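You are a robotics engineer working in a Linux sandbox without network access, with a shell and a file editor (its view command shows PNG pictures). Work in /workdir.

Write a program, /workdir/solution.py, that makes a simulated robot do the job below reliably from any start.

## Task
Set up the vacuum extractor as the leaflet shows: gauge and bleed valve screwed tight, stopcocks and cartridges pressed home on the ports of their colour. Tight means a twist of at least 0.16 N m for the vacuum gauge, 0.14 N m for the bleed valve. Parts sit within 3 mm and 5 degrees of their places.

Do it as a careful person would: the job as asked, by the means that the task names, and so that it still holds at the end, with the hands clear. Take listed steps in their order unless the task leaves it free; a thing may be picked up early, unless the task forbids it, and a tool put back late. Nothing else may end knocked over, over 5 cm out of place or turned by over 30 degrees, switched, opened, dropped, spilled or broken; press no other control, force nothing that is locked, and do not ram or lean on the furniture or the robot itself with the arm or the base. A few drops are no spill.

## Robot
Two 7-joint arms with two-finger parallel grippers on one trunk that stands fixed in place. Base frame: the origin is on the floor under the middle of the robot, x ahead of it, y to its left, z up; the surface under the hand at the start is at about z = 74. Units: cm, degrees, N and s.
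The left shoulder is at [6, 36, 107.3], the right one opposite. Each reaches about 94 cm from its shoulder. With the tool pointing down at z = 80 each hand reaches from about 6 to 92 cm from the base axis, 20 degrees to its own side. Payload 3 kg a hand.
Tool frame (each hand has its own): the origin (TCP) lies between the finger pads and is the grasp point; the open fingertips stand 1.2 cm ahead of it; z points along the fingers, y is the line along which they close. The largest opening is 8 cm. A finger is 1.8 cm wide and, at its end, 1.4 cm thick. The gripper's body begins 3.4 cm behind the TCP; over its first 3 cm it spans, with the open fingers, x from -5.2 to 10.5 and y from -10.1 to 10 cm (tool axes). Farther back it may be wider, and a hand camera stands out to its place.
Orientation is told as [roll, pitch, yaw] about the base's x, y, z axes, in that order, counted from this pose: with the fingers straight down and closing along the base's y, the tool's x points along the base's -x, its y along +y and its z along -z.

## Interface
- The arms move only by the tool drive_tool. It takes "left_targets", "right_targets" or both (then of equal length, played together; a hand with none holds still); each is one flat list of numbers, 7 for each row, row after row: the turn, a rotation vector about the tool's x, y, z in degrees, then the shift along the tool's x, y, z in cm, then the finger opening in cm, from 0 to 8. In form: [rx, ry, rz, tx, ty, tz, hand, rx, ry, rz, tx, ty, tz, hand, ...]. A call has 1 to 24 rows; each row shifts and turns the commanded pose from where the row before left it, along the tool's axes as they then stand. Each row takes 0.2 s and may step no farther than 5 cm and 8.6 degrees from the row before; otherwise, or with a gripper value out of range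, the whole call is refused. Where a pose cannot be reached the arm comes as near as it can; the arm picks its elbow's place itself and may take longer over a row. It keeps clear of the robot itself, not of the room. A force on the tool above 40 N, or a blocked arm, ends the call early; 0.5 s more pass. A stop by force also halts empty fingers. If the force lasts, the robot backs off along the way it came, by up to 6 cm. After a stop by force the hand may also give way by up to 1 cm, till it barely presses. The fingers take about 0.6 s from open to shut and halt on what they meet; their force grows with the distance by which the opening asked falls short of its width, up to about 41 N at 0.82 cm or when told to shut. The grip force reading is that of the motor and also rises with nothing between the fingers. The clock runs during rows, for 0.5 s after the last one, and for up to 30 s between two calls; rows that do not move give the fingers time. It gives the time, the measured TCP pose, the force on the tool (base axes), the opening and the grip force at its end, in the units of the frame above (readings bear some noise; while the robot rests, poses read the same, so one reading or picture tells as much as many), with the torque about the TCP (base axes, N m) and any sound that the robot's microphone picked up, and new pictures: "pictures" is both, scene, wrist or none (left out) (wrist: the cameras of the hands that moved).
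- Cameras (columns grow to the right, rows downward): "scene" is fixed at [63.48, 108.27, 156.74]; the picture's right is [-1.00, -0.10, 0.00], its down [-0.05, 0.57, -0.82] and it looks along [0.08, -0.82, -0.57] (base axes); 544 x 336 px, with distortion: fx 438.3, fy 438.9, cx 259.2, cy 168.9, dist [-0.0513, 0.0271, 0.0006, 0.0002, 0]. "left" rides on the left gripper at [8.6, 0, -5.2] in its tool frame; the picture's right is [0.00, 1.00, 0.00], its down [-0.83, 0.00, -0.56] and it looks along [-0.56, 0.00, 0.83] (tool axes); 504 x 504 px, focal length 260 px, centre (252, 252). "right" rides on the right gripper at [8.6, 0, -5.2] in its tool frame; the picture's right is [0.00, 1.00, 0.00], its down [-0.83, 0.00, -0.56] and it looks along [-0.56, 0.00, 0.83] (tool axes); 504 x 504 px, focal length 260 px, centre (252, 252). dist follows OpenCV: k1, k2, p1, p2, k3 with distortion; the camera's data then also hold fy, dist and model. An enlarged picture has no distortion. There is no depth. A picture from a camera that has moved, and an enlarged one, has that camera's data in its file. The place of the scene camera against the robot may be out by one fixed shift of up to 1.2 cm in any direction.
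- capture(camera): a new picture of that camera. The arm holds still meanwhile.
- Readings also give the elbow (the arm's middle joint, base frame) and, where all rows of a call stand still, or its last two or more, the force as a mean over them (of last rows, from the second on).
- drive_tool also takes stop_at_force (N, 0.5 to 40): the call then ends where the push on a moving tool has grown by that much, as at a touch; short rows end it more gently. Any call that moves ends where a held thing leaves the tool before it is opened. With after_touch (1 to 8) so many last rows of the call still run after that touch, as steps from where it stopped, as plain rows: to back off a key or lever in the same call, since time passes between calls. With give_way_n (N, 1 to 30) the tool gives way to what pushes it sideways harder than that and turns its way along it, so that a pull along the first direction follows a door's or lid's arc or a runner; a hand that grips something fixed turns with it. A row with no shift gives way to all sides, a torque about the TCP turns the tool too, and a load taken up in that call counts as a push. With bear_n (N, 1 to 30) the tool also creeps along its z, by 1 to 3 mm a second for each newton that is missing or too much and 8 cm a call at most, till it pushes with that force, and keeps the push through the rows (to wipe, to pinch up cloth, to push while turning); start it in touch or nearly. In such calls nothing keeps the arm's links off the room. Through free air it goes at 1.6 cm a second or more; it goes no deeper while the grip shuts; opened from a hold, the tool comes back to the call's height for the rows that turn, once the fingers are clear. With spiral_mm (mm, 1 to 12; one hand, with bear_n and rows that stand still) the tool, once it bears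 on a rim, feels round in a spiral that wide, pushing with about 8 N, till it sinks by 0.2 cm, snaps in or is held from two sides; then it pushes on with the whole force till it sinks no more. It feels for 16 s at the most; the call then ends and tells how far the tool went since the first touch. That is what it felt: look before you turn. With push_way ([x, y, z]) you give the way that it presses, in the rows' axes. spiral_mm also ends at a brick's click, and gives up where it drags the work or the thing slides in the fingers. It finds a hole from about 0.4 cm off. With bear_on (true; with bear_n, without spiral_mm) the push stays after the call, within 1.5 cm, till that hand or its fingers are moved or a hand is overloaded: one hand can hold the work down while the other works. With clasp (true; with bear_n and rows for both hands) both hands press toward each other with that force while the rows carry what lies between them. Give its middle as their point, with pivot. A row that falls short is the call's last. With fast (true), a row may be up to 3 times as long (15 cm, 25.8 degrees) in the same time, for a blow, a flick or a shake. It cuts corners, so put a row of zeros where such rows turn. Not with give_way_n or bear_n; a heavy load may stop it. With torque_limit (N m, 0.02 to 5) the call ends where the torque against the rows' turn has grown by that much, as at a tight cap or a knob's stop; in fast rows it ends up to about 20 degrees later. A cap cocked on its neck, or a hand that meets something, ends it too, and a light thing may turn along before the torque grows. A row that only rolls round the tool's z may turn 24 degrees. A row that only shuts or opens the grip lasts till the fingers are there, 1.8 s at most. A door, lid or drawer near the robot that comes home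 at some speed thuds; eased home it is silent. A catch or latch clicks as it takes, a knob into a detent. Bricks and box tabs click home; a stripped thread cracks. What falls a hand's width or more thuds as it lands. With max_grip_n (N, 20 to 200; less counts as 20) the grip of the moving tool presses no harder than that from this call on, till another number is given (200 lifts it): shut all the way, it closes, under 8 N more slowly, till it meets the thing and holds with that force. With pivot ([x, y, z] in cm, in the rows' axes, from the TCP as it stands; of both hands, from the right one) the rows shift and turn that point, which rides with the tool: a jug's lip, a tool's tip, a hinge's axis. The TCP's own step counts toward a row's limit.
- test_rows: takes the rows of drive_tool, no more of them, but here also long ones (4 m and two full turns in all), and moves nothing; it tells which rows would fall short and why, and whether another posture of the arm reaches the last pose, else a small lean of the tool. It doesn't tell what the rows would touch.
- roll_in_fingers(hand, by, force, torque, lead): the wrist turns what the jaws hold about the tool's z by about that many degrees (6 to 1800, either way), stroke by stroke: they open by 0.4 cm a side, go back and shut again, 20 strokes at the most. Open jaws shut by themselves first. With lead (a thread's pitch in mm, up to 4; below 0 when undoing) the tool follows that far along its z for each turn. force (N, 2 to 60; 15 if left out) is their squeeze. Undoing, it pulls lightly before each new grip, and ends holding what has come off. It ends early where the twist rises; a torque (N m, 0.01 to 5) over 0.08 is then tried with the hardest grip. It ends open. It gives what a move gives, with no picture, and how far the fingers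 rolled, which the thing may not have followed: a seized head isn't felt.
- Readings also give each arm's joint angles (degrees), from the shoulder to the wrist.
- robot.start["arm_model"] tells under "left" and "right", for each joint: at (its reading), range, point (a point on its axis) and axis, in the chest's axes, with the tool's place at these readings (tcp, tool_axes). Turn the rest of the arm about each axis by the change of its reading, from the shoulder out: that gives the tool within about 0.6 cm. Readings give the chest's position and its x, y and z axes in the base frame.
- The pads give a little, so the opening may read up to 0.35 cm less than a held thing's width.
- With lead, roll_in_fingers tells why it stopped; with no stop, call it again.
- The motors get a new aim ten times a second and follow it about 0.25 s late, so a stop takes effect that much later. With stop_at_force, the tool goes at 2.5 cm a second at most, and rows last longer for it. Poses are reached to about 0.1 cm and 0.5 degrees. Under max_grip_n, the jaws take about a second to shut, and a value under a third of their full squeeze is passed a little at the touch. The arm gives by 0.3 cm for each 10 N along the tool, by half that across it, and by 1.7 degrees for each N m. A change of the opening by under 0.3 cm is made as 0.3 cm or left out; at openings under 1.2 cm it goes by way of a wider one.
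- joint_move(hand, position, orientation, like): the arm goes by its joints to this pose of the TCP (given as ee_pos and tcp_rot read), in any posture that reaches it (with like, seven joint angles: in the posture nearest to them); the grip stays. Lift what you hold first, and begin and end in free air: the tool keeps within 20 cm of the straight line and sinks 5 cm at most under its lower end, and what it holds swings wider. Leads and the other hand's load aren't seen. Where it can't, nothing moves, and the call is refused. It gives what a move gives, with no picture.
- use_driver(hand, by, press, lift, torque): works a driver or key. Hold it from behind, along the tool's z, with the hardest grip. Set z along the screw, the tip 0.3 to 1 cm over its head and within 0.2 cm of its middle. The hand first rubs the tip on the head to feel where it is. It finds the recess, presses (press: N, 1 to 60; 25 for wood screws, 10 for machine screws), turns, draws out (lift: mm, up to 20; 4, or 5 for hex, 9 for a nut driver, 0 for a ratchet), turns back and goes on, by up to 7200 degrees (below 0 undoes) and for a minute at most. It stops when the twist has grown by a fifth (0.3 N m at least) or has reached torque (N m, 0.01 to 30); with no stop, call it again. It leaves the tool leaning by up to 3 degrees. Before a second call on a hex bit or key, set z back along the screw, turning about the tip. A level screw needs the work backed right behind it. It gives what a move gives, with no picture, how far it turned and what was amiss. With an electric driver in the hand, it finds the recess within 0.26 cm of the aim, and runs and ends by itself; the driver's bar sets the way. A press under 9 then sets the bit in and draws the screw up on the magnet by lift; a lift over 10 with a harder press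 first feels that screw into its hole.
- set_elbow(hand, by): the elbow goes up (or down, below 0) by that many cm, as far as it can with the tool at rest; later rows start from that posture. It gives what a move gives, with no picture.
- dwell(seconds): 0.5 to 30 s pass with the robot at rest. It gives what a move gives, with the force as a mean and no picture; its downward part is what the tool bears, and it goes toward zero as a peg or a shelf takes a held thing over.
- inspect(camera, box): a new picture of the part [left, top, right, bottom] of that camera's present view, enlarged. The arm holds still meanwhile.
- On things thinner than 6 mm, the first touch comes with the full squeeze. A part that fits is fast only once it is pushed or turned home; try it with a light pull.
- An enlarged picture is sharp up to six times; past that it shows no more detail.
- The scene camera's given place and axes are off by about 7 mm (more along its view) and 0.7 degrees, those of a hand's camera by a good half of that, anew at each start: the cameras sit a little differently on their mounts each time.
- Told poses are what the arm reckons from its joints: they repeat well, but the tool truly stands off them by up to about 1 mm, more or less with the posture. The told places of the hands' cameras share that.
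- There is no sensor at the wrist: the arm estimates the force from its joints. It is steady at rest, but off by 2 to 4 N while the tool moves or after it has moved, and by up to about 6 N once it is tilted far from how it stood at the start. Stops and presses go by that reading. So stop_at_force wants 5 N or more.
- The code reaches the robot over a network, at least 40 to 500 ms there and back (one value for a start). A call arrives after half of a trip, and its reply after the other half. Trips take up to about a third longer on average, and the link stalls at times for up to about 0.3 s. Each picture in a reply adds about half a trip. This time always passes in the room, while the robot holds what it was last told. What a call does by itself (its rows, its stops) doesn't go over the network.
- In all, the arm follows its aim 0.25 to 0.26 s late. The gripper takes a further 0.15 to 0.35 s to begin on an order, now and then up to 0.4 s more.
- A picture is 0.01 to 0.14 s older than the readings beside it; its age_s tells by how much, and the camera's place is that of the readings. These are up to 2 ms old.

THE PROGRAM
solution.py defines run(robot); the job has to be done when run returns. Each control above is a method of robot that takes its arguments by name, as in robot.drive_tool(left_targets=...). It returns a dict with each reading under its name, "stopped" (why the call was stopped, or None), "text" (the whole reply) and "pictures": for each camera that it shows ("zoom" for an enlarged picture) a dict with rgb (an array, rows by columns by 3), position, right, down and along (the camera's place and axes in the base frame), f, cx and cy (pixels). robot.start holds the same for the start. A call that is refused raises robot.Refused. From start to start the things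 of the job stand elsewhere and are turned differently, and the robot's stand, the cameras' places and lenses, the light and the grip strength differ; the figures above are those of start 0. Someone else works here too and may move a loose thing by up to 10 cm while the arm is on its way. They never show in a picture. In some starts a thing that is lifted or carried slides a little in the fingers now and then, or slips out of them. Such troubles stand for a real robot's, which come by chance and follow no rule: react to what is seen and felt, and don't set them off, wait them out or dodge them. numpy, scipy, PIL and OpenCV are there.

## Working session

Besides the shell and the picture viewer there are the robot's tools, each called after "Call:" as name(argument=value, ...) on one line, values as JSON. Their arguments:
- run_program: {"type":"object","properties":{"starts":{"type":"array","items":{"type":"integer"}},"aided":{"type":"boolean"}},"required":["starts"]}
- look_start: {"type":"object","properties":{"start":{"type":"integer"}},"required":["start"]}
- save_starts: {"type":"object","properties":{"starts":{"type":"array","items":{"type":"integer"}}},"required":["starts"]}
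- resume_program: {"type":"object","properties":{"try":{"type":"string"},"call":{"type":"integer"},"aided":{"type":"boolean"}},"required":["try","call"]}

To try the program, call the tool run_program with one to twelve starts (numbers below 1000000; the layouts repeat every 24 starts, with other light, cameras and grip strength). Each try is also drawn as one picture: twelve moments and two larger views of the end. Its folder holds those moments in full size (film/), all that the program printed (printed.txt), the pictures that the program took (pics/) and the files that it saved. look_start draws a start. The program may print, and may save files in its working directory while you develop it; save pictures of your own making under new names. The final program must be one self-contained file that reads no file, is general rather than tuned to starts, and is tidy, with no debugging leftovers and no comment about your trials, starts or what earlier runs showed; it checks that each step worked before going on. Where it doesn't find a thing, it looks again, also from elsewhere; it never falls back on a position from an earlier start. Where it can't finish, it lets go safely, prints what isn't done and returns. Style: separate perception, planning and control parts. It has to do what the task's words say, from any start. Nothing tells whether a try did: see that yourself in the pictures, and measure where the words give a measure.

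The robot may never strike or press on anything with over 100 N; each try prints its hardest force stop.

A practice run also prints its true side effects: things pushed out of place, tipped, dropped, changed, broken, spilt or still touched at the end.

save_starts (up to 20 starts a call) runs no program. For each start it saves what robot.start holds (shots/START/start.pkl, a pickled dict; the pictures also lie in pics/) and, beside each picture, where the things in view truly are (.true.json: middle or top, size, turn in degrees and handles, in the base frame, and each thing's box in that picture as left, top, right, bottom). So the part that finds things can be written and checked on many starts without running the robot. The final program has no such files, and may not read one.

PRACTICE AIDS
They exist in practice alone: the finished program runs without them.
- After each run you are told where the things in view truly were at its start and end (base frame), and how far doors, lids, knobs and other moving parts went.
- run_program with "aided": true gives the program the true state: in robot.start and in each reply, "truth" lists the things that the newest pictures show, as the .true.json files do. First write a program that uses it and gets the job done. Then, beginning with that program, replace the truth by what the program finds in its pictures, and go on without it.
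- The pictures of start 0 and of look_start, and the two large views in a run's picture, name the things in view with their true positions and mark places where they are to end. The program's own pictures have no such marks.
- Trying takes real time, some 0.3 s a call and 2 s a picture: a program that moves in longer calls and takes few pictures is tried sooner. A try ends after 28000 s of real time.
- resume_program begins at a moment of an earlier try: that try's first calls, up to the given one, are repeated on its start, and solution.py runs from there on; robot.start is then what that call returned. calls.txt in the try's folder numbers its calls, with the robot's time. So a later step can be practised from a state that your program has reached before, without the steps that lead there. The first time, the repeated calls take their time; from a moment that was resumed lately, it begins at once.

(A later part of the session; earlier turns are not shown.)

Call:
run_program(starts=[0,1,2,3])

```text
start 0: the program ran to its end; ended at 623 s after 241 calls; force stops 0; side effects: none; picture: runs/017_start0/film.png
truly, at the start (base frame, cm): extractor tank middle [70.6, 3.4, 79.8], turned -91.0 degrees; collection rack middle [58.7, 30.0, 79.0], turned -90.0 degrees; collection tube middle [85.8, 34.3, 79.3], turned -120.0 degrees; collection tube middle [83.5, 30.4, 79.3], turned -120.0 degrees; collection tube middle [81.2, 26.5, 79.3], turned -120.0 degrees; collection tube middle [79.0, 22.6, 79.3], turned -120.0 degrees; extractor lid middle [63.3, -29.2, 76.6], turned -83.0 degrees; vacuum gauge middle [68.9, 35.7, 76.5], turned -78.0 degrees; bleed valve middle [70.2, 29.9, 76.4], turned -78.0 degrees; red stopcock middle [74.2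, -26.9, 76.3], turned -90.0 degrees; yellow stopcock middle [74.2, -17.9, 76.3], turned -90.0 degrees; green stopcock middle [74.2, -31.4, 76.3], turned -90.0 degrees; blue stopcock middle [74.2, -22.4, 76.3], turned -90.0 degrees; red extraction cartridge middle [83.2, -18.5, 78.2], turned -80.0 degrees; yellow extraction cartridge middle [84.8, -27.3, 78.2], turned -80.0 degrees; green extraction cartridge middle [82.4, -14.1, 78.2], turned -80.0 degrees
truly, at the end (base frame, cm): extractor tank middle [68.8, 2.0, 79.8], turned -89.0 degrees; collection rack middle [68.7, 2.1, 80.0], turned -89.0 degrees; collection tube middle [68.8, -4.5, 80.2], turned -117.0 degrees; collection tube middle [68.6, 8.8, 80.2], turned -89.0 degrees; collection tube middle [68.7, -0.6, 80.2], turned -99.0 degrees; collection tube middle [68.7, 5.0, 80.2], turned -99.0 degrees; extractor lid middle [68.8, 2.1, 85.9], turned -89.0 degrees; vacuum gauge middle [68.7, 12.5, 89.4], turned -87.0 degrees; bleed valve middle [69.0, -8.3, 89.3], turned -89.0 degrees; yellow stopcock middle [68.4, 4.8, 88.7], turned -77.0 degrees; green stopcock middle [74.4, -31.6, 76.3], turned -50.0 degrees; blue stopcock middle [74.3, -22.4, 76.3], turned -90.0 degrees; red extraction cartridge middle [83.2, -18.5, 78.2], turned -80.0 degrees; yellow extraction cartridge middle [84.8, -27.3, 78.2], turned -80.0 degrees; green extraction cartridge middle [82.4, -14.1, 78.2], turned -80.0 degrees; blue extraction cartridge middle [84.0, -22.9, 78.2], turned -80.0 degrees
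.0] F [-1.8, 0.1, 1.7] Tz -0.07 o 1.0 41.1 stopped in row 4 (right hand): the force on the tool changed by as much as was asked; the commanded pose now l 
    inserted (0.03 0.03 0.09 | yaw -0.27 tilt 0.18) lean 1 yaw -19 o 1.0
    drive {'stop_at_force': 20}  call 228 t 606.5 [68.73, 4.94, 90.94] [0.0, 1.3, -18.9] F [-2.4, -0.3, 1.1] Tz -0.03 o 1.0 41.0 stopped in row 9 (right hand): the force on the tool changed by as much as was asked; the commanded pose now l snap
  [70] measure_seated yellow stopcock 0.64 (68.67 4.98 87.12 | yaw -81.84 tilt 1.21) change [-0.06 -0.05  0.14] rot [ 1.2  -0.19  6.92]
== 15 green stopcock call 231 t 610 real 948 cpu 53
  [71] locate stopcock holder 0.81 (74.60 -24.54 74.01 | yaw -89.57 tilt 0.01) change [-0.   -0.01  0.04] rot [-0.   -0.01 -0.3 ]
  [72] measure green stopcock 0.70 (74.66 -31.34 74.65 | yaw -89.89 tilt 0.06) change [0.05 0.01 0.01] rot [ 0.04  0.03 -0.32]
    drive {}  call 239 t 622.5 [74.62, -31.34, 82.76] [0.2, 0.2, 60.0] F [-1.3, -0.2, -1.5] Tz -0.07 o 0.0 31.2 stopped in row 5 (right hand): the held thing left the tool; the commanded pose is now the measured one snap
the green stopcock slipped from the fingers
, **options)
           ~~~~~~~~~~^^^^^^^^^^^^^^^^^^^^^^^^^^^^^^^^^^^^^^^^^^^^^^^^^^^^^^^^^^^^^^
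  File "solution.py", line 885, in drive
    raise Trouble(f"the {thing} slipped from the fingers")
<run_path>.Trouble: the green stopcock slipped from the fingers

During handling of the above exception, another exception occurred:

Traceback (most recent call last):
  File "solution.py", line 1310, in run
    save_state(J,'state%d.pkl'%i); step()
                                   ~~~~^^
  File "solution.py", line 1240, in <lambda>
    yield f"{colour} {kind}", lambda: self.install(right, part, lid, frame(x, 0, z))
                                      ~~~~~~~~~~~~^^^^^^^^^^^^^^^^^^^^^^^^^^^^^^^^^^
  File "solution.py", line 1212, in install
    self.recover(arm, part)
    ~~~~~~~~~~~~^^^^^^^^^^^
  File "solution.py", line 1217, in recover
    raise Trouble("lost")
<run_path>.Trouble: lost

end call 239 t 622.5 [51.9, 41.9, 110.02] [0.2, 0.0, -29.8] F [-0.2, 0.9, -2.6] Tz -0.04 o 3.92 0.2 stopped in row 5 (right hand): the held thing left the tool; the commanded pose is now the measured one 
end call 240 t 622.5 [74.62, -31.34, 82.76] [0.2, 0.2, 60.0] F [-1.3, -0.2, -1.5] Tz -0.07 o 0.0 31.2 stopped in row 5 (right hand): the held thing left the tool; the commanded pose is now the measured one snap

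start 1: the program ran to its end; ended at 450 s after 179 calls; force stops 0; side effects: none; picture: runs/017_start1/film.png
truly, at the start (base frame, cm): extractor tank middle [78.9, 7.4, 79.8], turned -98.0 degrees; collection rack middle [60.9, 24.0, 79.0], turned -87.0 degrees; collection tube middle [81.1, 39.4, 79.3], turned -58.0 degrees; collection tube middle [83.5, 35.6, 79.3], turned -58.0 degrees; collection tube middle [85.8, 31.7, 79.3], turned -58.0 degrees; collection tube middle [88.2, 27.9, 79.3], turned -58.0 degrees; extractor lid middle [58.5, -18.9, 76.6], turned -89.0 degrees; vacuum gauge middle [69.3, 25.7, 76.5], turned -95.0 degrees; bleed valve middle [68.7, 19.7, 76.4], turned -95.0 degrees; red stopcock middle [72.9, -17.5, 76.3], turned -66.0 degrees; yellow stopcock middle [69.2, -9.3, 76.3], turned -66.0 degrees; green stopcock middle [74.8, -21.6, 76.3], turned -66.0 degrees; blue stopcock middle [71.1, -13.4, 76.3], turned -66.0 degrees; red extraction cartridge middle [83.7, -19.6, 78.2], turned -81.0 degrees; yellow extraction cartridge middle [85.1, -28.5, 78.2], turned -81.0 degrees; green extraction cartridge middle [82.9, -15.2, 78.2], turned -81.0 degrees
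truly, at the end (base frame, cm): extractor tank middle [62.1, 8.9, 79.8], turned -81.0 degrees; collection rack middle [61.9, 9.0, 80.0], turned -81.0 degrees; collection tube middle [61.4, 11.7, 80.2], turned -41.0 degrees; collection tube middle [62.3, 6.2, 80.2], turned -41.0 degrees; collection tube middle [60.8, 15.5, 80.2], turned 70.0 degrees; collection tube middle [63.0, 2.5, 80.2], turned -31.0 degrees; extractor lid middle [62.2, 8.8, 85.9], turned -81.0 degrees; vacuum gauge middle [60.4, 19.1, 89.4], turned -79.0 degrees; bleed valve middle [68.7, 19.7, 76.4], turned -95.0 degrees; red stopcock middle [72.9, -17.5, 76.3], turned -66.0 degrees; yellow stopcock middle [69.2, -9.3, 76.3], turned -66.0 degrees; green stopcock middle [74.8, -21.6, 76.3], turned -66.0 degrees; blue stopcock middle [71.1, -13.4, 76.3], turned -66.0 degrees; red extraction cartridge middle [83.7, -19.6, 78.2], turned -81.0 degrees; yellow extraction cartridge middle [85.1, -28.5, 78.2], turned -81.0 degrees; green extraction cartridge middle [82.9, -15.2, 78.2], turned -81.0 degrees
[47] measure gauge 0.75 (69.29 25.70 74.62 | yaw -94.41 tilt 0.03) change [-0.03  0.02 -0.  ] rot [ 0.   -0.04  0.  ]
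  [48] locate tank 0.79 (62.08 8.95 73.97 | yaw -80.08 tilt 0.03) change [ 0.02  0.14 -0.09] rot [-0.09 -0.01 -0.13]
  [49] measure_held gauge 0.63 (60.16 19.22 90.62 | yaw -80.23 tilt 0.47) change [ 0.01 -0.04 -0.  ] rot [ 0.22 -0.01  0.02]
  [50] measure_seat lid 0.90 (62.12 8.94 83.27 | yaw -80.17 tilt 0.03) change [-0.   -0.02 -0.  ] rot [-0.   -0.    0.06]
    drive {'stop_at_force': 6}  call 173 t 323.5 [60.38, 19.21, 90.76] [0.0, 0.0, -70.3] F [1.3, 1.8, 0.7] Tz 0.3 o 3.87 36.1 stopped in row 4 (left hand): the force on the tool changed by as much as was asked; the commanded pose now li 
    inserted (0.03 0.09 0.39 | yaw -0.16 tilt 0.30) lean 0 yaw -70 o 3.87
    roll_ {'by': 1080, 'force': 15, 'torque': 0.34, 'lead': 1.0} 1070.0 call 174 t 390.6 [60.31, 19.1, 90.53] [-0.5, -0.6, 119.5] F [0.9, 0.5, 1.8] Tz 0.09 o 6.01 0.0  
    roll_ {'by': 1080, 'force': 15, 'torque': 0.34, 'lead': 1.0} 364.0 call 175 t 447.6 [60.36, 19.1, 90.52] [-0.2, 0.8, -75.5] F [1.3, 0.8, 1.3] Tz 0.24 o 5.93 0.1 the twist at the wrist rose to the torque asked for 
  [51] measure_seated gauge 0.81 (60.45 19.17 87.44 | yaw -80.17 tilt 0.01) change [0.04 0.1  0.02] rot [0.01 0.02 0.  ]
== 11 valve call 177 t 449 real 643 cpu 47
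no room or reach to take the valve to its place
ne 1135, in take
    hold = plan_pick(part, seat, arm.side, self.others(part))
  File "solution.py", line 789, in plan_pick
    raise Trouble(f"no room or reach to take the {part} to its place")
<run_path>.Trouble: no room or reach to take the valve to its place

During handling of the above exception, another exception occurred:

Traceback (most recent call last):
  File "solution.py", line 1310, in run
    save_state(J,'state%d.pkl'%i); step()
                                   ~~~~^^
  File "solution.py", line 1235, in <lambda>
    yield kind, lambda: self.install(left, part, lid, frame(x, 0, BOSS_TOP - STEM))
                        ~~~~~~~~~~~~^^^^^^^^^^^^^^^^^^^^^^^^^^^^^^^^^^^^^^^^^^^^^^^
  File "solution.py", line 1212, in install
    self.recover(arm, part)
    ~~~~~~~~~~~~^^^^^^^^^^^
  File "solution.py", line 1217, in recover
    raise Trouble("lost")
<run_path>.Trouble: lost

end call 177 t 449.0 [60.36, 19.07, 94.51] [-0.1, 0.7, -75.5] F [1.4, 1.2, 0.2] Tz 0.03 o 5.93 0.0  
end call 178 t 449.0 [52.01, -41.91, 110.12] [0.1, -0.1, 30.0] F [-1.0, -1.4, -0.4] Tz 0.06 o 7.57 0.1

start 2: the program ran to its end; ended at 927 s after 362 calls; force stops 0; side effects: none; picture: runs/017_start2/film.png
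truly, at the start (base frame, cm): extractor tank middle [76.0, 5.0, 79.8], turned -115.0 degrees; collection rack middle [60.4, 33.6, 79.0], turned -76.0 degrees; collection tube middle [80.1, 40.6, 79.3], turned -75.0 degrees; collection tube middle [81.2, 36.2, 79.3], turned -75.0 degrees; collection tube middle [82.3, 31.9, 79.3], turned -75.0 degrees; collection tube middle [83.5, 27.5, 79.3], turned -75.0 degrees; extractor lid middle [64.5, -24.3, 76.6], turned -94.0 degrees; vacuum gauge middle [70.1, 28.2, 76.5], turned -86.0 degrees; bleed valve middle [70.6, 22.2, 76.4], turned -86.0 degrees; red stopcock middle [74.6, -20.0, 76.3], turned -93.0 degrees; yellow stopcock middle [75.1, -11.0, 76.3], turned -93.0 degrees; green stopcock middle [74.4, -24.5, 76.3], turned -93.0 degrees; blue stopcock middle [74.9, -15.5, 76.3], turned -93.0 degrees; red extraction cartridge middle [84.1, -16.7, 78.2], turned -68.0 degrees; yellow extraction cartridge middle [87.5, -25.1, 78.2], turned -68.0 degrees; green extraction cartridge middle [82.3, -12.6, 78.2], turned -68.0 degrees
truly, at the end (base frame, cm): extractor tank middle [65.8, 3.1, 79.8], turned -110.0 degrees; collection rack middle [65.9, 3.0, 80.0], turned -110.0 degrees; collection tube middle [67.0, 5.6, 80.2], turned -91.0 degrees; collection tube middle [65.0, 0.3, 80.2], turned -91.0 degrees; collection tube middle [68.2, 9.2, 80.2], turned -81.0 degrees; collection tube middle [63.6, -3.2, 80.2], turned -81.0 degrees; extractor lid middle [65.7, 3.0, 85.9], turned -110.0 degrees; vacuum gauge middle [69.3, 12.8, 89.4], turned -111.0 degrees; bleed valve middle [62.1, -6.7, 89.3], turned 90.0 degrees; red stopcock middle [67.6, 9.4, 88.7], turned -110.0 degrees; yellow stopcock middle [66.3,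 5.8, 88.7], turned -109.0 degrees; green stopcock middle [64.4, 0.5, 88.7], turned -110.0 degrees; blue stopcock middle [63.0, -3.0, 88.7], turned -110.0 degrees; red extraction cartridge middle [68.0, 9.3, 93.4], turned -60.0 degrees; yellow extraction cartridge middle [66.7, 5.7, 93.3], turned -10.0 degrees; green extraction cartridge middle [64.7, 0.4, 93.3], turned -176.0 degrees
1.43 43.7 stopped in row 4 (right hand): the force on the tool changed by as much as was asked; the commanded pose now l 
    inserted (-0.02 -0.03 1.79 | yaw 0.28 tilt 0.25) lean 20 yaw 59 o 1.43
the blue cartridge stopped 0.5 cm short of its seat
  [113] locate tank 0.67 (65.88 3.12 74.00 | yaw -110.56 tilt 0.05) change [-0.02  0.03 -0.01] rot [ 0.    0.02 -0.  ]
  [114] measure_held blue cartridge 0.65 (63.41 -2.99 92.46 | yaw -160.77 tilt 0.31) change [0.02 0.   0.03] rot [0.03 0.03 0.09]
  [115] measure_seat lid 0.67 (65.78 3.21 83.30 | yaw -110.50 tilt 0.06) change [-0.01 -0.01  0.  ] rot [0.   0.   0.01]
    drive {'stop_at_force': 6}  call 355 t 910.4 [63.53, -2.98, 96.42] [0.2, 20.4, 58.8] F [0.3, -1.8, 0.7] Tz 0.1 o 1.43 43.9 stopped in row 3 (right hand): the force on the tool changed by as much as was asked; the commanded pose now l 
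    drive {'bear_n': 8, 'spiral_mm': 3, 'push_way': [-0.3485720473218152, -0.0032717247030835672, 0.9372762792492645]}  call 356 t 920.2 [63.31, -3.21, 95.77] [-0.5, 20.4, 58.7] F [1.7, -2.8, 1.3] Tz 0.1 o 1.46 43.9 stopped in row 2 (right hand): it sank and bears again, or is held from two sides; the commanded pose is now t snap
    inserted (0.26 0.21 -0.06 | yaw -0.16 tilt 0.33) lean 20 yaw 59 o 1.46
  [116] measure_seated blue cartridge 0.25 (63.30 -3.22 89.92 | yaw -160.52 tilt 1.99) change [0.24 0.17 0.13] rot [ 1.17 -1.69 -0.  ]
the blue cartridge does not sit as it should
Traceback (most recent call last):
  File "solution.py", line 1205, in install
    raise Trouble(f"the {part} does not sit as it should")
<run_path>.Trouble: the blue cartridge does not sit as it should

During handling of the above exception, another exception occurred:

Traceback (most recent call last):
  File "solution.py", line 1310, in run
    save_state(J,'state%d.pkl'%i); step()
                                   ~~~~^^
  File "solution.py", line 1240, in <lambda>
    yield f"{colour} {kind}", lambda: self.install(right, part, lid, frame(x, 0, z))
                                      ~~~~~~~~~~~~^^^^^^^^^^^^^^^^^^^^^^^^^^^^^^^^^^
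  File "solution.py", line 1212, in install
    self.recover(arm, part)
    ~~~~~~~~~~~~^^^^^^^^^^^
  File "solution.py", line 1217, in recover
    raise Trouble("lost")
<run_path>.Trouble: lost

end call 360 t 925.4 [52.18, 41.97, 110.16] [0.0, 0.2, -30.5] F [1.7, -0.8, -0.4] Tz -0.1 o 3.98 0.0  
end call 361 t 925.4 [63.31, -3.18, 99.65] [-0.5, 20.4, 58.7] F [-0.2, -1.9, -1.1] Tz -0.01 o 2.24 0.0  snap

start 3: the program ran to its end; ended at 758 s after 283 calls; force stops 0; side effects: none; picture: runs/017_start3/film.png
truly, at the start (base frame, cm): extractor tank middle [74.7, 7.0, 79.8], turned -58.0 degrees; collection rack middle [61.7, 39.4, 79.0], turned -92.0 degrees; collection tube middle [85.0, 39.9, 79.3], turned -95.0 degrees; collection tube middle [84.6, 35.4, 79.3], turned -95.0 degrees; collection tube middle [84.1, 30.9, 79.3], turned -95.0 degrees; collection tube middle [83.7, 26.4, 79.3], turned -95.0 degrees; extractor lid middle [59.0, -20.7, 76.6], turned -94.0 degrees; vacuum gauge middle [70.7, 31.5, 76.5], turned -68.0 degrees; bleed valve middle [72.9, 25.9, 76.4], turned -68.0 degrees; red stopcock middle [72.8, -17.6, 76.3], turned -102.0 degrees; yellow stopcock middle [74.6, -8.8, 76.3], turned -102.0 degrees; green stopcock middle [71.8, -22.0, 76.3], turned -102.0 degrees; blue stopcock middle [73.7, -13.2, 76.3], turned -102.0 degrees; red extraction cartridge middle [81.4, -18.3, 78.2], turned -82.0 degrees; yellow extraction cartridge middle [82.6, -27.2, 78.2], turned -82.0 degrees; green extraction cartridge middle [80.8, -13.8, 78.2], turned -82.0 degrees
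truly, at the end (base frame, cm): extractor tank middle [67.0, 7.9, 79.8], turned -70.0 degrees; collection rack middle [66.9, 8.0, 80.0], turned -70.0 degrees; collection tube middle [69.1, 1.9, 80.2], turned -9.0 degrees; collection tube middle [64.5, 14.2, 80.2], turned 0.0 degrees; collection tube middle [67.9, 5.3, 80.2], turned -70.0 degrees; collection tube middle [65.9, 10.7, 80.2], turned -70.0 degrees; extractor lid middle [67.1, 8.0, 85.9], turned -70.0 degrees; vacuum gauge middle [63.5, 17.8, 89.4], turned -70.0 degrees; bleed valve middle [70.7, -1.7, 89.3], turned -70.0 degrees; red stopcock middle [64.5, 14.1, 88.7], turned -70.0 degrees; yellow stopcock middle [65.8, 10.5, 88.7], turned -58.0 degrees; green stopcock middle [67.7, 5.3, 88.7], turned -67.0 degrees; blue stopcock middle [69.0, 1.7, 88.7], turned -69.0 degrees; red extraction cartridge middle [64.8, 14.3, 93.3], turned -25.0 degrees; yellow extraction cartridge middle [82.6, -27.2, 78.2], turned -82.0 degrees; green extraction cartridge middle [80.7, -13.8, 78.2], turned -82.0 degrees
 -1.3] Tz 0.21 o 1.47 27.9 stopped in row 4 (right hand): the force on the tool changed by as much as was asked; the commanded pose now l 
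    inserted (-0.01 0.01 1.81 | yaw -0.25 tilt 0.14) lean 11 yaw 170 o 1.47
the red cartridge stopped 0.4 cm short of its seat
  [86] locate tank 0.63 (66.96 7.94 74.01 | yaw -69.83 tilt 0.04) change [ 0.02 -0.01  0.02] rot [ 0.01  0.   -0.01]
  [87] measure_held red cartridge 0.69 (64.73 14.00 92.49 | yaw -29.33 tilt 0.22) change [ 0.01  0.01 -0.  ] rot [-0.05  0.14 -0.09]
  [88] measure_seat lid 0.61 (66.97 7.91 83.32 | yaw -69.60 tilt 0.04) change [-0.01  0.02 -0.  ] rot [-0.   -0.    0.07]
    drive {'stop_at_force': 6}  call 276 t 742.4 [64.54, 14.09, 96.34] [0.0, 10.8, 170.4] F [0.7, 2.3, -0.6] Tz 0.22 o 1.47 27.4 stopped in row 4 (right hand): the force on the tool changed by as much as was asked; the commanded pose now l 
    drive {'bear_n': 8, 'spiral_mm': 3, 'push_way': [-0.18738131458572466, -0.0, 0.9822872507286887]}  call 277 t 751.0 [64.8, 14.25, 95.74] [0.3, 10.6, 170.5] F [-0.7, 1.1, -1.7] Tz 0.1 o 1.47 28.1 stopped in row 2 (right hand): it sank and bears again, or is held from two sides; the commanded pose is now t snap
    inserted (0.15 0.23 -0.16 | yaw -0.11 tilt 0.17) lean 11 yaw 170 o 1.47
  [89] measure_seated red cartridge 0.22 (64.90 14.19 89.77 | yaw -29.61 tilt 1.31) change [ 0.15  0.18 -0.05] rot [ 0.79 -1.09  0.  ]
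the red cartridge does not sit as it should
Traceback (most recent call last):
  File "solution.py", line 1205, in install
    raise Trouble(f"the {part} does not sit as it should")
<run_path>.Trouble: the red cartridge does not sit as it should

During handling of the above exception, another exception occurred:

Traceback (most recent call last):
  File "solution.py", line 1310, in run
    save_state(J,'state%d.pkl'%i); step()
                                   ~~~~^^
  File "solution.py", line 1240, in <lambda>
    yield f"{colour} {kind}", lambda: self.install(right, part, lid, frame(x, 0, z))
                                      ~~~~~~~~~~~~^^^^^^^^^^^^^^^^^^^^^^^^^^^^^^^^^^
  File "solution.py", line 1212, in install
    self.recover(arm, part)
    ~~~~~~~~~~~~^^^^^^^^^^^
  File "solution.py", line 1217, in recover
    raise Trouble("lost")
<run_path>.Trouble: lost

end call 281 t 756.0 [51.85, 41.91, 110.02] [0.0, -0.1, -29.8] F [-0.5, 0.2, 0.3] Tz -0.09 o 3.92 0.2  
end call 282 t 756.0 [64.82, 14.23, 99.76] [0.3, 10.6, 170.4] F [-0.2, 2.1, 0.0] Tz 0.0 o 2.27 0.0  snap
```

```bash
cd /workdir; for d in runs/017*; do echo $d; grep -vE '^  ' $d/printed.txt | cut -c1-150 | tail -12; done
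```

```text
runs/017_start0
== 15 green stopcock call 231 t 610 real 948 cpu 53
the green stopcock slipped from the fingers
, **options)
<run_path>.Trouble: the green stopcock slipped from the fingers

During handling of the above exception, another exception occurred:

Traceback (most recent call last):
<run_path>.Trouble: lost

end call 239 t 622.5 [51.9, 41.9, 110.02] [0.2, 0.0, -29.8] F [-0.2, 0.9, -2.6] Tz -0.04 o 3.92 0.2 stopped in row 5 (right hand): the held thing left
end call 240 t 622.5 [74.62, -31.34, 82.76] [0.2, 0.2, 60.0] F [-1.3, -0.2, -1.5] Tz -0.07 o 0.0 31.2 stopped in row 5 (right hand): the held thing le
runs/017_start1
== 11 valve call 177 t 449 real 643 cpu 47
no room or reach to take the valve to its place
ne 1135, in take
<run_path>.Trouble: no room or reach to take the valve to its place

During handling of the above exception, another exception occurred:

Traceback (most recent call last):
<run_path>.Trouble: lost

end call 177 t 449.0 [60.36, 19.07, 94.51] [-0.1, 0.7, -75.5] F [1.4, 1.2, 0.2] Tz 0.03 o 5.93 0.0  
end call 178 t 449.0 [52.01, -41.91, 110.12] [0.1, -0.1, 30.0] F [-1.0, -1.4, -0.4] Tz 0.06 o 7.57 0.1  
runs/017_start2
the blue cartridge stopped 0.5 cm short of its seat
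the blue cartridge does not sit as it should
Traceback (most recent call last):
<run_path>.Trouble: the blue cartridge does not sit as it should

During handling of the above exception, another exception occurred:

Traceback (most recent call last):
<run_path>.Trouble: lost

end call 360 t 925.4 [52.18, 41.97, 110.16] [0.0, 0.2, -30.5] F [1.7, -0.8, -0.4] Tz -0.1 o 3.98 0.0  
end call 361 t 925.4 [63.31, -3.18, 99.65] [-0.5, 20.4, 58.7] F [-0.2, -1.9, -1.1] Tz -0.01 o 2.24 0.0  snap
runs/017_start3
the red cartridge stopped 0.4 cm short of its seat
the red cartridge does not sit as it should
Traceback (most recent call last):
<run_path>.Trouble: the red cartridge does not sit as it should

During handling of the above exception, another exception occurred:

Traceback (most recent call last):
<run_path>.Trouble: lost

end call 281 t 756.0 [51.85, 41.91, 110.02] [0.0, -0.1, -29.8] F [-0.5, 0.2, 0.3] Tz -0.09 o 3.92 0.2  
end call 282 t 756.0 [64.82, 14.23, 99.76] [0.3, 10.6, 170.4] F [-0.2, 2.1, 0.0] Tz 0.0 o 2.27 0.0  snap
```

```bash
cd /workdir && ls && wc -l src/*.py && cat src/1_geometry.py
```

```text
body.py
dev.py
devtail.py
exp.sh
fit0.py
lib0.py
m_all.py
m_all2.py
m_hand.py
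m_lid.py
m_rack.py
m_side.py
pics
runs
shots
show.py
solution.py
src
st2py.py
start0
t1.py
t_plan.py
t_search.py
t_tank.py
tmp
tools_montage.py
truth.py
  384 src/1_geometry.py
  283 src/2_perception.py
  172 src/3_planning.py
   89 src/4_control.py
  313 src/5_job.py
 1241 total
"""Sets up the vacuum extractor in the leaflet's order.

Steps: tank, rack, four tubes, lid, gauge and bleed valve, stopcocks, cartridges.
Sections: geometry, models, perception, planning, control, job.
Units are cm, degrees, N and N m; a pose is a 4 x 4 matrix in the base frame.
"""
import itertools

import cv2
import numpy as np
from scipy.spatial.transform import Rotation


class Trouble(Exception):
    """A step did not go as it should."""


class Moved(Trouble):
    """A thing has been found at another place, so what was planned for it no longer holds."""


# ======================================================================
# Geometry
# ======================================================================

def frame(x=0.0, y=0.0, z=0.0, yaw=0.0):
    pose = turn(0, 0, yaw)
    pose[:3, 3] = x, y, z
    return pose


def turn(rx, ry, rz):
    """The pose of a rotation vector."""
    pose = np.eye(4)
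    pose[:3, :3] = Rotation.from_rotvec([rx, ry, rz], degrees=True).as_matrix()
    return pose


def rotvec(pose):
    return Rotation.from_matrix(pose[:3, :3]).as_rotvec(degrees=True)


def inv(pose):
    return np.linalg.inv(pose)


def apply(pose, points):
    return np.asarray(points, float) @ pose[:3, :3].T + pose[:3, 3]


def moved(pose, shift):
    """The pose shifted along the base axes."""
    return frame(*shift) @ pose


def raised(pose, height):
    return moved(pose, (0, 0, height))


def yaw_of(pose):
    return float(np.degrees(np.arctan2(pose[1, 0], pose[0, 0])))


def tilt_of(pose):
    return float(np.degrees(np.arccos(np.clip(pose[2, 2], -1, 1))))


def upright(pose):
    return frame(*pose[:3, 3], yaw_of(pose))


def wrap(angle):
    return (angle + 180) % 360 - 180


def apart(a, b):
    """Distance and angle between two poses."""
    step = inv(a) @ b
    return float(np.linalg.norm(step[:3, 3])), float(np.linalg.norm(rotvec(step)))


FINGERS_DOWN = np.diag([-1.0, 1.0, -1.0, 1.0])


def tool_at(point, yaw=0.0, pitch=0.0):
    """A tool pose; with a pitch above 0 the fingers lean toward the camera's side."""
    return frame(*point, yaw) @ turn(0, pitch, 0) @ FINGERS_DOWN


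# ======================================================================
# Models of the things
# ======================================================================

class Shape:
    """A rigid thing in its own frame: the edges it shows and the room it takes."""

    def __init__(self):
        self.points = np.zeros((0, 3))
        self.tangents = np.zeros((0, 3))
        self.pillars = []
        self.solids = []

    def _edge(self, points, tangents):
        self.points = np.vstack([self.points, points])
        self.tangents = np.vstack([self.tangents, tangents])
        return self

    def ring(self, x, y, z, radius, count=24):
        angle = np.linspace(0, 2 * np.pi, count, endpoint=False)
        cos, sin, zero = np.cos(angle), np.sin(angle), np.zeros(count)
        return self._edge(np.c_[x + radius * cos, y + radius * sin, z + zero], np.c_[-sin, cos, zero])

    def line(self, start, end, spacing=0.5):
        start, span = np.array(start, float), np.subtract(end, start)
        length = np.linalg.norm(span)
        count = max(2, round(length / spacing))
        share = (np.arange(count)[:, None] + 0.5) / count
        return self._edge(start + share * span, np.tile(span / length, (count, 1)))

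    def rectangle(self, half_x, half_y, z, corner=0.2):
        for side in (-1, 1):
            self.line((corner - half_x, side * half_y, z), (half_x - corner, side * half_y, z))
            self.line((side * half_x, corner - half_y, z), (side * half_x, half_y - corner, z), 0.35)
        return self

    def pillar(self, x, y, radius, z0, z1):
        """The outline of an upright cylinder, which depends on where it is seen from."""
        self.pillars.append((x, y, radius, z0, z1))
        return self

    def cylinder(self, x, y, radius, z0, z1, opaque=True):
        self.solids.append((True, np.array([x, y, (z0 + z1) / 2]),
                            np.array([radius, radius, (z1 - z0) / 2]), opaque))
        return self

    def box(self, low, high, opaque=True):
        self.solids.append((False, np.add(low, high) / 2, np.abs(np.subtract(high, low)) / 2, opaque))
        return self

    def joined(self, parts):
        """A new shape: this one with upright parts, given as (shape, (x, y, z))."""
        whole = Shape()
        for shape, (x, y, z) in [(self, (0, 0, 0)), *parts]:
            whole._edge(shape.points + (x, y, z), shape.tangents)
            whole.pillars += [(px + x, py + y, r, z0 + z, z1 + z) for px, py, r, z0, z1 in shape.pillars]
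            whole.solids += [(kind, mid + (x, y, z), half, opaque) for kind, mid, half, opaque in shape.solids]
        return whole

    def edges(self, eye):
        """Points and tangents of the edges that the thing itself does not hide from the eye."""
        seen = Shape()._edge(self.points, self.tangents)
        for x, y, radius, z0, z1 in self.pillars:
            distance = np.hypot(eye[0] - x, eye[1] - y)
            if distance > 1.5 * radius:
                bearing = np.arctan2(eye[1] - y, eye[0] - x)
                for angle in bearing + np.arccos(radius / distance) * np.array([-1, 1]):
                    px, py = x + radius * np.cos(angle), y + radius * np.sin(angle)
                    seen.line((px, py, z0), (px, py, z1), 0.15 if z1 - z0 < 3 else 0.3)
        shown = ~self.hides(seen.points, eye, -0.03)
        return seen.points[shown], seen.tangents[shown]

    def hides(self, points, eye, margin):
        """Which of the points lie behind the opaque solids, grown by the margin."""
        ray = eye - points
        ray[np.abs(ray) < 1e-9] = 1e-9
        hidden = np.zeros(len(points), bool)
        for is_round, middle, half, opaque in self.solids:
            if not opaque:
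                continue
            start, size = points - middle, half + margin
            first, second = (-size - start) / ray, (size - start) / ray
            enter, leave = np.minimum(first, second).max(1), np.maximum(first, second).min(1)
            if is_round:
                a, b = (ray[:, :2] ** 2).sum(1), (ray[:, :2] * start[:, :2]).sum(1)
                root = np.sqrt(np.maximum(b * b - a * ((start[:, :2] ** 2).sum(1) - size[0] ** 2), 0))
                enter, leave = np.maximum(enter, (-b - root) / a), np.minimum(leave, (root - b) / a)
            hidden |= np.maximum(enter, 0) < np.minimum(leave, 1)
        return hidden

    @property
    def bounds(self):
        middles, halves = (np.array([solid[k] for solid in self.solids]) for k in (1, 2))
        return (middles - halves).min(0), (middles + halves).max(0)

    @property
    def corners(self):
        return np.array(list(itertools.product(*zip(*self.bounds))))

    def distance(self, points):
        """The least distance of the points from the solids; below 0 inside them."""
        least = np.inf
        for is_round, middle, half, _ in self.solids:
            out = np.abs(points - middle) - half
            if is_round:
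                out = np.c_[np.linalg.norm((points - middle)[:, :2], axis=1) - half[0], out[:, 2]]
            gap = np.linalg.norm(np.maximum(out, 0), axis=1) + np.minimum(out.max(1), 0)
            least = min(least, gap.min())
        return least

    def skin(self, spacing=0.5):
        """Points spread over the surface of the solids."""
        skin = []
        for is_round, middle, half, _ in self.solids:
            axes = [np.linspace(-h, h, int(np.ceil(2 * h / spacing)) + 1) for h in half]
            grid = np.stack(np.meshgrid(*axes), -1).reshape(-1, 3)
            grid = grid[np.isclose(np.abs(grid), half).any(1)]
            if is_round:
                grid[:, :2] /= np.maximum(np.linalg.norm(grid[:, :2], axis=1) / half[0], 1)[:, None]
            skin.append(middle + grid)
        return np.vstack(skin)


BENCH = 74.0
# Long things lie along their own x and face their own -y; z = 0 is their foot.
PORTS = (-6.6, -2.8, 2.8, 6.6)
BOSSES = {"gauge": -10.4, "valve": 10.4}
SLOTS = (-6.75, -2.25, 2.25, 6.75)
COLOURS = ("red", "yellow", "green", "blue")
TANK_RIM = 11.7
TANK_FLOOR = 1.0
RACK_BASE = 0.4
RACK_SHELF = 6.0
LID_UNDERSIDE = 2.4
LID_TOP = 3.4
SOCKET_TOP = 4.4
BOSS_TOP = 5.2
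LUER = 0.75
STEM = 1.05
HEIGHT = {"rack": 10.1, "lid": 5.2, "tube": 9.7, "gauge": 3.9, "valve": 3.7, "stopcock": 3.5, "cartridge": 7.4}
WIDTH = {"tank": 0.6, "rack": 1.4, "lid": 6.9, "tube": 1.6, "gauge": 4.0, "valve": 2.6, "stopcock": 1.2, "cartridge": 1.55}


def feet_shape():
    """The tank's feet, which show more sharply than its glass."""
    shape = Shape()
    for x, y in itertools.product((-10, 10), (-2.8, 2.8)):
        shape.ring(x, y, 0.1, 0.795, 32)
    return shape


def tank_shape():
    shape = feet_shape().rectangle(12.15, 4.16, 11.57)
    for x, y in itertools.product((-1, 1), repeat=2):
        shape.line((12.1 * x, 4.1 * y, 0.5), (12.1 * x, 4.1 * y, 11), 1.0)
    for side in (-1, 1):
        shape.line((-3, -4.2, 2.25 + 0.67 * side), (3, -4.2, 2.25 + 0.67 * side), 0.4)
        shape.line((3 * side, -4.2, 1.6), (3 * side, -4.2, 2.9), 0.3)
        shape.box((-12.2, 3.6 * side, 0), (12.2, 4.2 * side, TANK_RIM), False)
        shape.box((11.6 * side, -4.2, 0), (12.2 * side, 4.2, TANK_RIM), False)
    return shape.box((-12.2, -4.2, 0), (12.2, 4.2, TANK_FLOOR), False)


def rack_shape():
    shape = Shape().rectangle(11.455, 3.47, 0.34, 0.6).box((-11.45, -3.47, 0), (11.45, 3.47, 0.34))
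    for z in (1.79, RACK_SHELF):
        shape.rectangle(9.0, 1.6, z).box((-9, -1.6, z - 0.4), (9, 1.6, z))
        for x in PORTS:
            shape.ring(x, 0, z, 0.848)
    shape.ring(0, 0, 10.1, 0.55).pillar(0, 0, 0.7, 6.1, 9.9)
    return shape.cylinder(0, 0, 0.7, 0, 10.05)


def lid_shape():
    shape = Shape().rectangle(12.18, 4.195, 3.27).rectangle(12.18, 4.195, 2.55)
    shape.box((-12.18, -4.195, 2.55), (12.18, 4.195, 3.27))
    for x in PORTS:
        shape.ring(x, 0, 3.43, 1.187, 40).ring(x, 0, SOCKET_TOP, 0.652)
        shape.cylinder(x, 0, 0.65, LID_TOP, SOCKET_TOP)
    for x in BOSSES.values():
        shape.ring(x, 0, BOSS_TOP, 1.095, 32).ring(x, 0, BOSS_TOP, 0.62).ring(x, 0, LID_TOP, 1.1, 32)
        shape.pillar(x, 0, 1.095, LID_TOP, BOSS_TOP).cylinder(x, 0, 1.095, LID_TOP - 0.1, BOSS_TOP)
    for x, y in itertools.product((-11.1, 11.1), (-3.15, 3.15)):
        shape.cylinder(x, y, 0.4, 0, LID_UNDERSIDE)
    return shape


def tube_shape():
    shape = Shape().ring(0, 0, 7.34, 0.82, 32).ring(0, 0, 8.94, 0.82, 32).ring(0, 0, 9.66, 0.8)
    shape.pillar(0, 0, 0.82, 7.34, 8.94).pillar(0, 0, 0.8, 0.3, 7.3)
    return shape.cylinder(0, 0, 0.82, 7.34, 8.94).cylinder(0, 0, 0.8, 0, 9.7, False)


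def gauge_shape():
    shape = Shape().ring(0, 0, 3.9, 1.8, 64).pillar(0, 0, 1.99, 1.9, 3.75).ring(0, 0, 1.85, 1.98, 48)
    shape.pillar(0, 0, 0.5, 0.2, STEM).ring(0, 0, 0.17, 0.5)
    return shape.cylinder(0, 0, 1.99, 1.8, 3.85).cylinder(0, 0, 0.75, STEM, 1.8).cylinder(0, 0, 0.5, 0, STEM)


def valve_shape():
    shape = Shape().ring(0, 0, 3.64, 1.25, 48).pillar(0, 0, 1.27, 2.15, 3.55).ring(0, 0, 2.1, 1.25, 32)
    shape.pillar(0, 0, 0.49, 0.2, STEM).ring(0, 0, 0.17, 0.49).ring(0, 0, 1.12, 0.8)
    return shape.cylinder(0, 0, 1.25, 2.05, 3.64).cylinder(0, 0, 0.8, STEM, 2.05).cylinder(0, 0, 0.49, 0, STEM)


def stopcock_shape():
    shape = Shape().ring(0, 0, 3.48, 0.6, 32).ring(0, 0, 3.5, 0.31, 16).ring(0, 0, 0.8, 0.6, 32)
    shape.pillar(0, 0, 0.605, 0.85, 3.4).ring(0, 0, 0, 0.19, 16).pillar(0, 0, 0.2, 0.1, 0.7)
    for side in (-1, 1):
        shape.line((0.18 * side, -1.37, 1.1), (0.18 * side, -1.37, 2.65), 0.2)
        shape.line((0.18 * side, -1.02, 2.1), (0.18 * side, -1.02, 2.65), 0.2)
        for z in (1.04, 2.7):
            shape.line((0.18 * side, -1.32, z), (0.18 * side, -1.07, z), 0.1)
    shape.cylinder(0, 0, 0.6, LUER, 3.48).cylinder(0, 0, 0.19, 0, LUER)
    return shape.box((-0.18, -1.37, 1.04), (0.18, -1.02, 2.72)).box((-0.28, -1.0, 1.35), (0.28, -0.5, 1.95))


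def cartridge_shape():
    shape = Shape().ring(0, 0, 7.4, 1.03, 40).ring(0, 0, 7.4, 0.63).ring(0, 0, 7.2, 1.03, 32)
    shape.ring(0, 0, 4.82, 0.78, 32).ring(0, 0, 6.6, 0.78, 32).ring(0, 0, 1.1, 0.75).ring(0, 0, 0, 0.19, 16)
    shape.pillar(0, 0, 0.78, 4.82, 6.6).pillar(0, 0, 0.75, 1.15, 4.8).pillar(0, 0, 0.195, 0.1, 0.7)
    return shape.cylinder(0, 0, 0.75, 1.1, 7.2).cylinder(0, 0, 1.03, 7.2, 7.4).cylinder(0, 0, 0.19, 0, 1.1)


def holder_shape(half_x, half_y, height):
    shape = Shape().rectangle(half_x, half_y, height).rectangle(half_x, half_y, 0.02)
    return shape.box((-half_x, -half_y, -0.5), (half_x, half_y, height))


def hand_shape(opening):
    """The gripper in its tool frame."""
    shape = Shape().box((-1.9, -10, -6), (1.9, 10, -3.45)).box((-2.6, -10.2, -12), (2.6, 10.2, -6))
    shape.box((-5.2, -1.7, -8.5), (-2.5, 1.7, -4.5)).box((6.7, -1.5, -8.5), (11.2, 1.5, -3.4), False)
    shape.cylinder(0, 0, 4.6, -24, -11, False)
    for side in (-1, 1):
        for half_x, inner, outer, z0, z1 in ((0.9, 0, 1.42, -0.6, 1.17), (0.95, 0.85, 1.75, -1.1, -0.6),
                                             (1.0, 1.1, 2.15, -1.7, -1.1), (1.05, 1.05, 2.55, -3.45, -1.7)):
            shape.box((-half_x, side * (opening / 2 + inner), z0), (half_x, side * (opening / 2 + outer), z1))
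    return shape


SHAPES = {"tank": tank_shape(), "rack": rack_shape(), "lid": lid_shape(), "tube": tube_shape(),
          "gauge": gauge_shape(), "valve": valve_shape(), "stopcock": stopcock_shape(),
          "cartridge": cartridge_shape(),
          "tube holder": holder_shape(8.8, 2.06, 3.42), "fitting holder": holder_shape(4.75, 1.75, 1.65),
          "stopcock holder": holder_shape(8.22, 1.48, 1.4), "cartridge holder": holder_shape(8.78, 2.03, 3.6)}

# What each holder is delivered with: kind, and the place of its foot.
STOCK = {"tube holder": [("tube", (x, 0, 0.5)) for x in SLOTS],
         "fitting holder": [("gauge", (-3, 0, 0.6)), ("valve", (3, 0, 0.6))],
         "stopcock holder": [("stopcock", (x, 0, 0.63)) for x in SLOTS],
         "cartridge holder": [("cartridge", (x, 0, 0.52)) for x in SLOTS]}


class Thing:
    """A thing with its place; it rides with its carrier (a thing or an arm), if it has one."""

    def __init__(self, kind, pose, carrier=None):
        self.kind, self.shape, self.colour = kind, SHAPES[kind], None
        self.carrier, self.local, self.load = None, pose, []
        self.put(pose, carrier)

    def __str__(self):
        return f"{self.colour} {self.kind}" if self.colour else self.kind

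    @property
    def pose(self):
        return self.local if self.carrier is None else self.carrier.pose @ self.local

    @pose.setter
    def pose(self, pose):
        self.local = pose if self.carrier is None else inv(self.carrier.pose) @ pose

    def put(self, pose, carrier):
        if self.carrier is not None:
            self.carrier.load.remove(self)
        if carrier is not None:
            carrier.load.append(self)
        self.carrier = carrier
        self.pose = pose

    @property
    def root(self):
        """The thing that stands on the bench and bears this one."""
        return self.carrier.root if isinstance(self.carrier, Thing) else self

    @property
    def family(self):
        """The thing and all that rides with it."""
        return [self] + [thing for part in self.load for thing in part.family]

    @property
    def whole(self):
        """The shape with all that rides with it."""
        return self.shape.joined([(part.whole, part.local[:3, 3]) for part in self.load])
```

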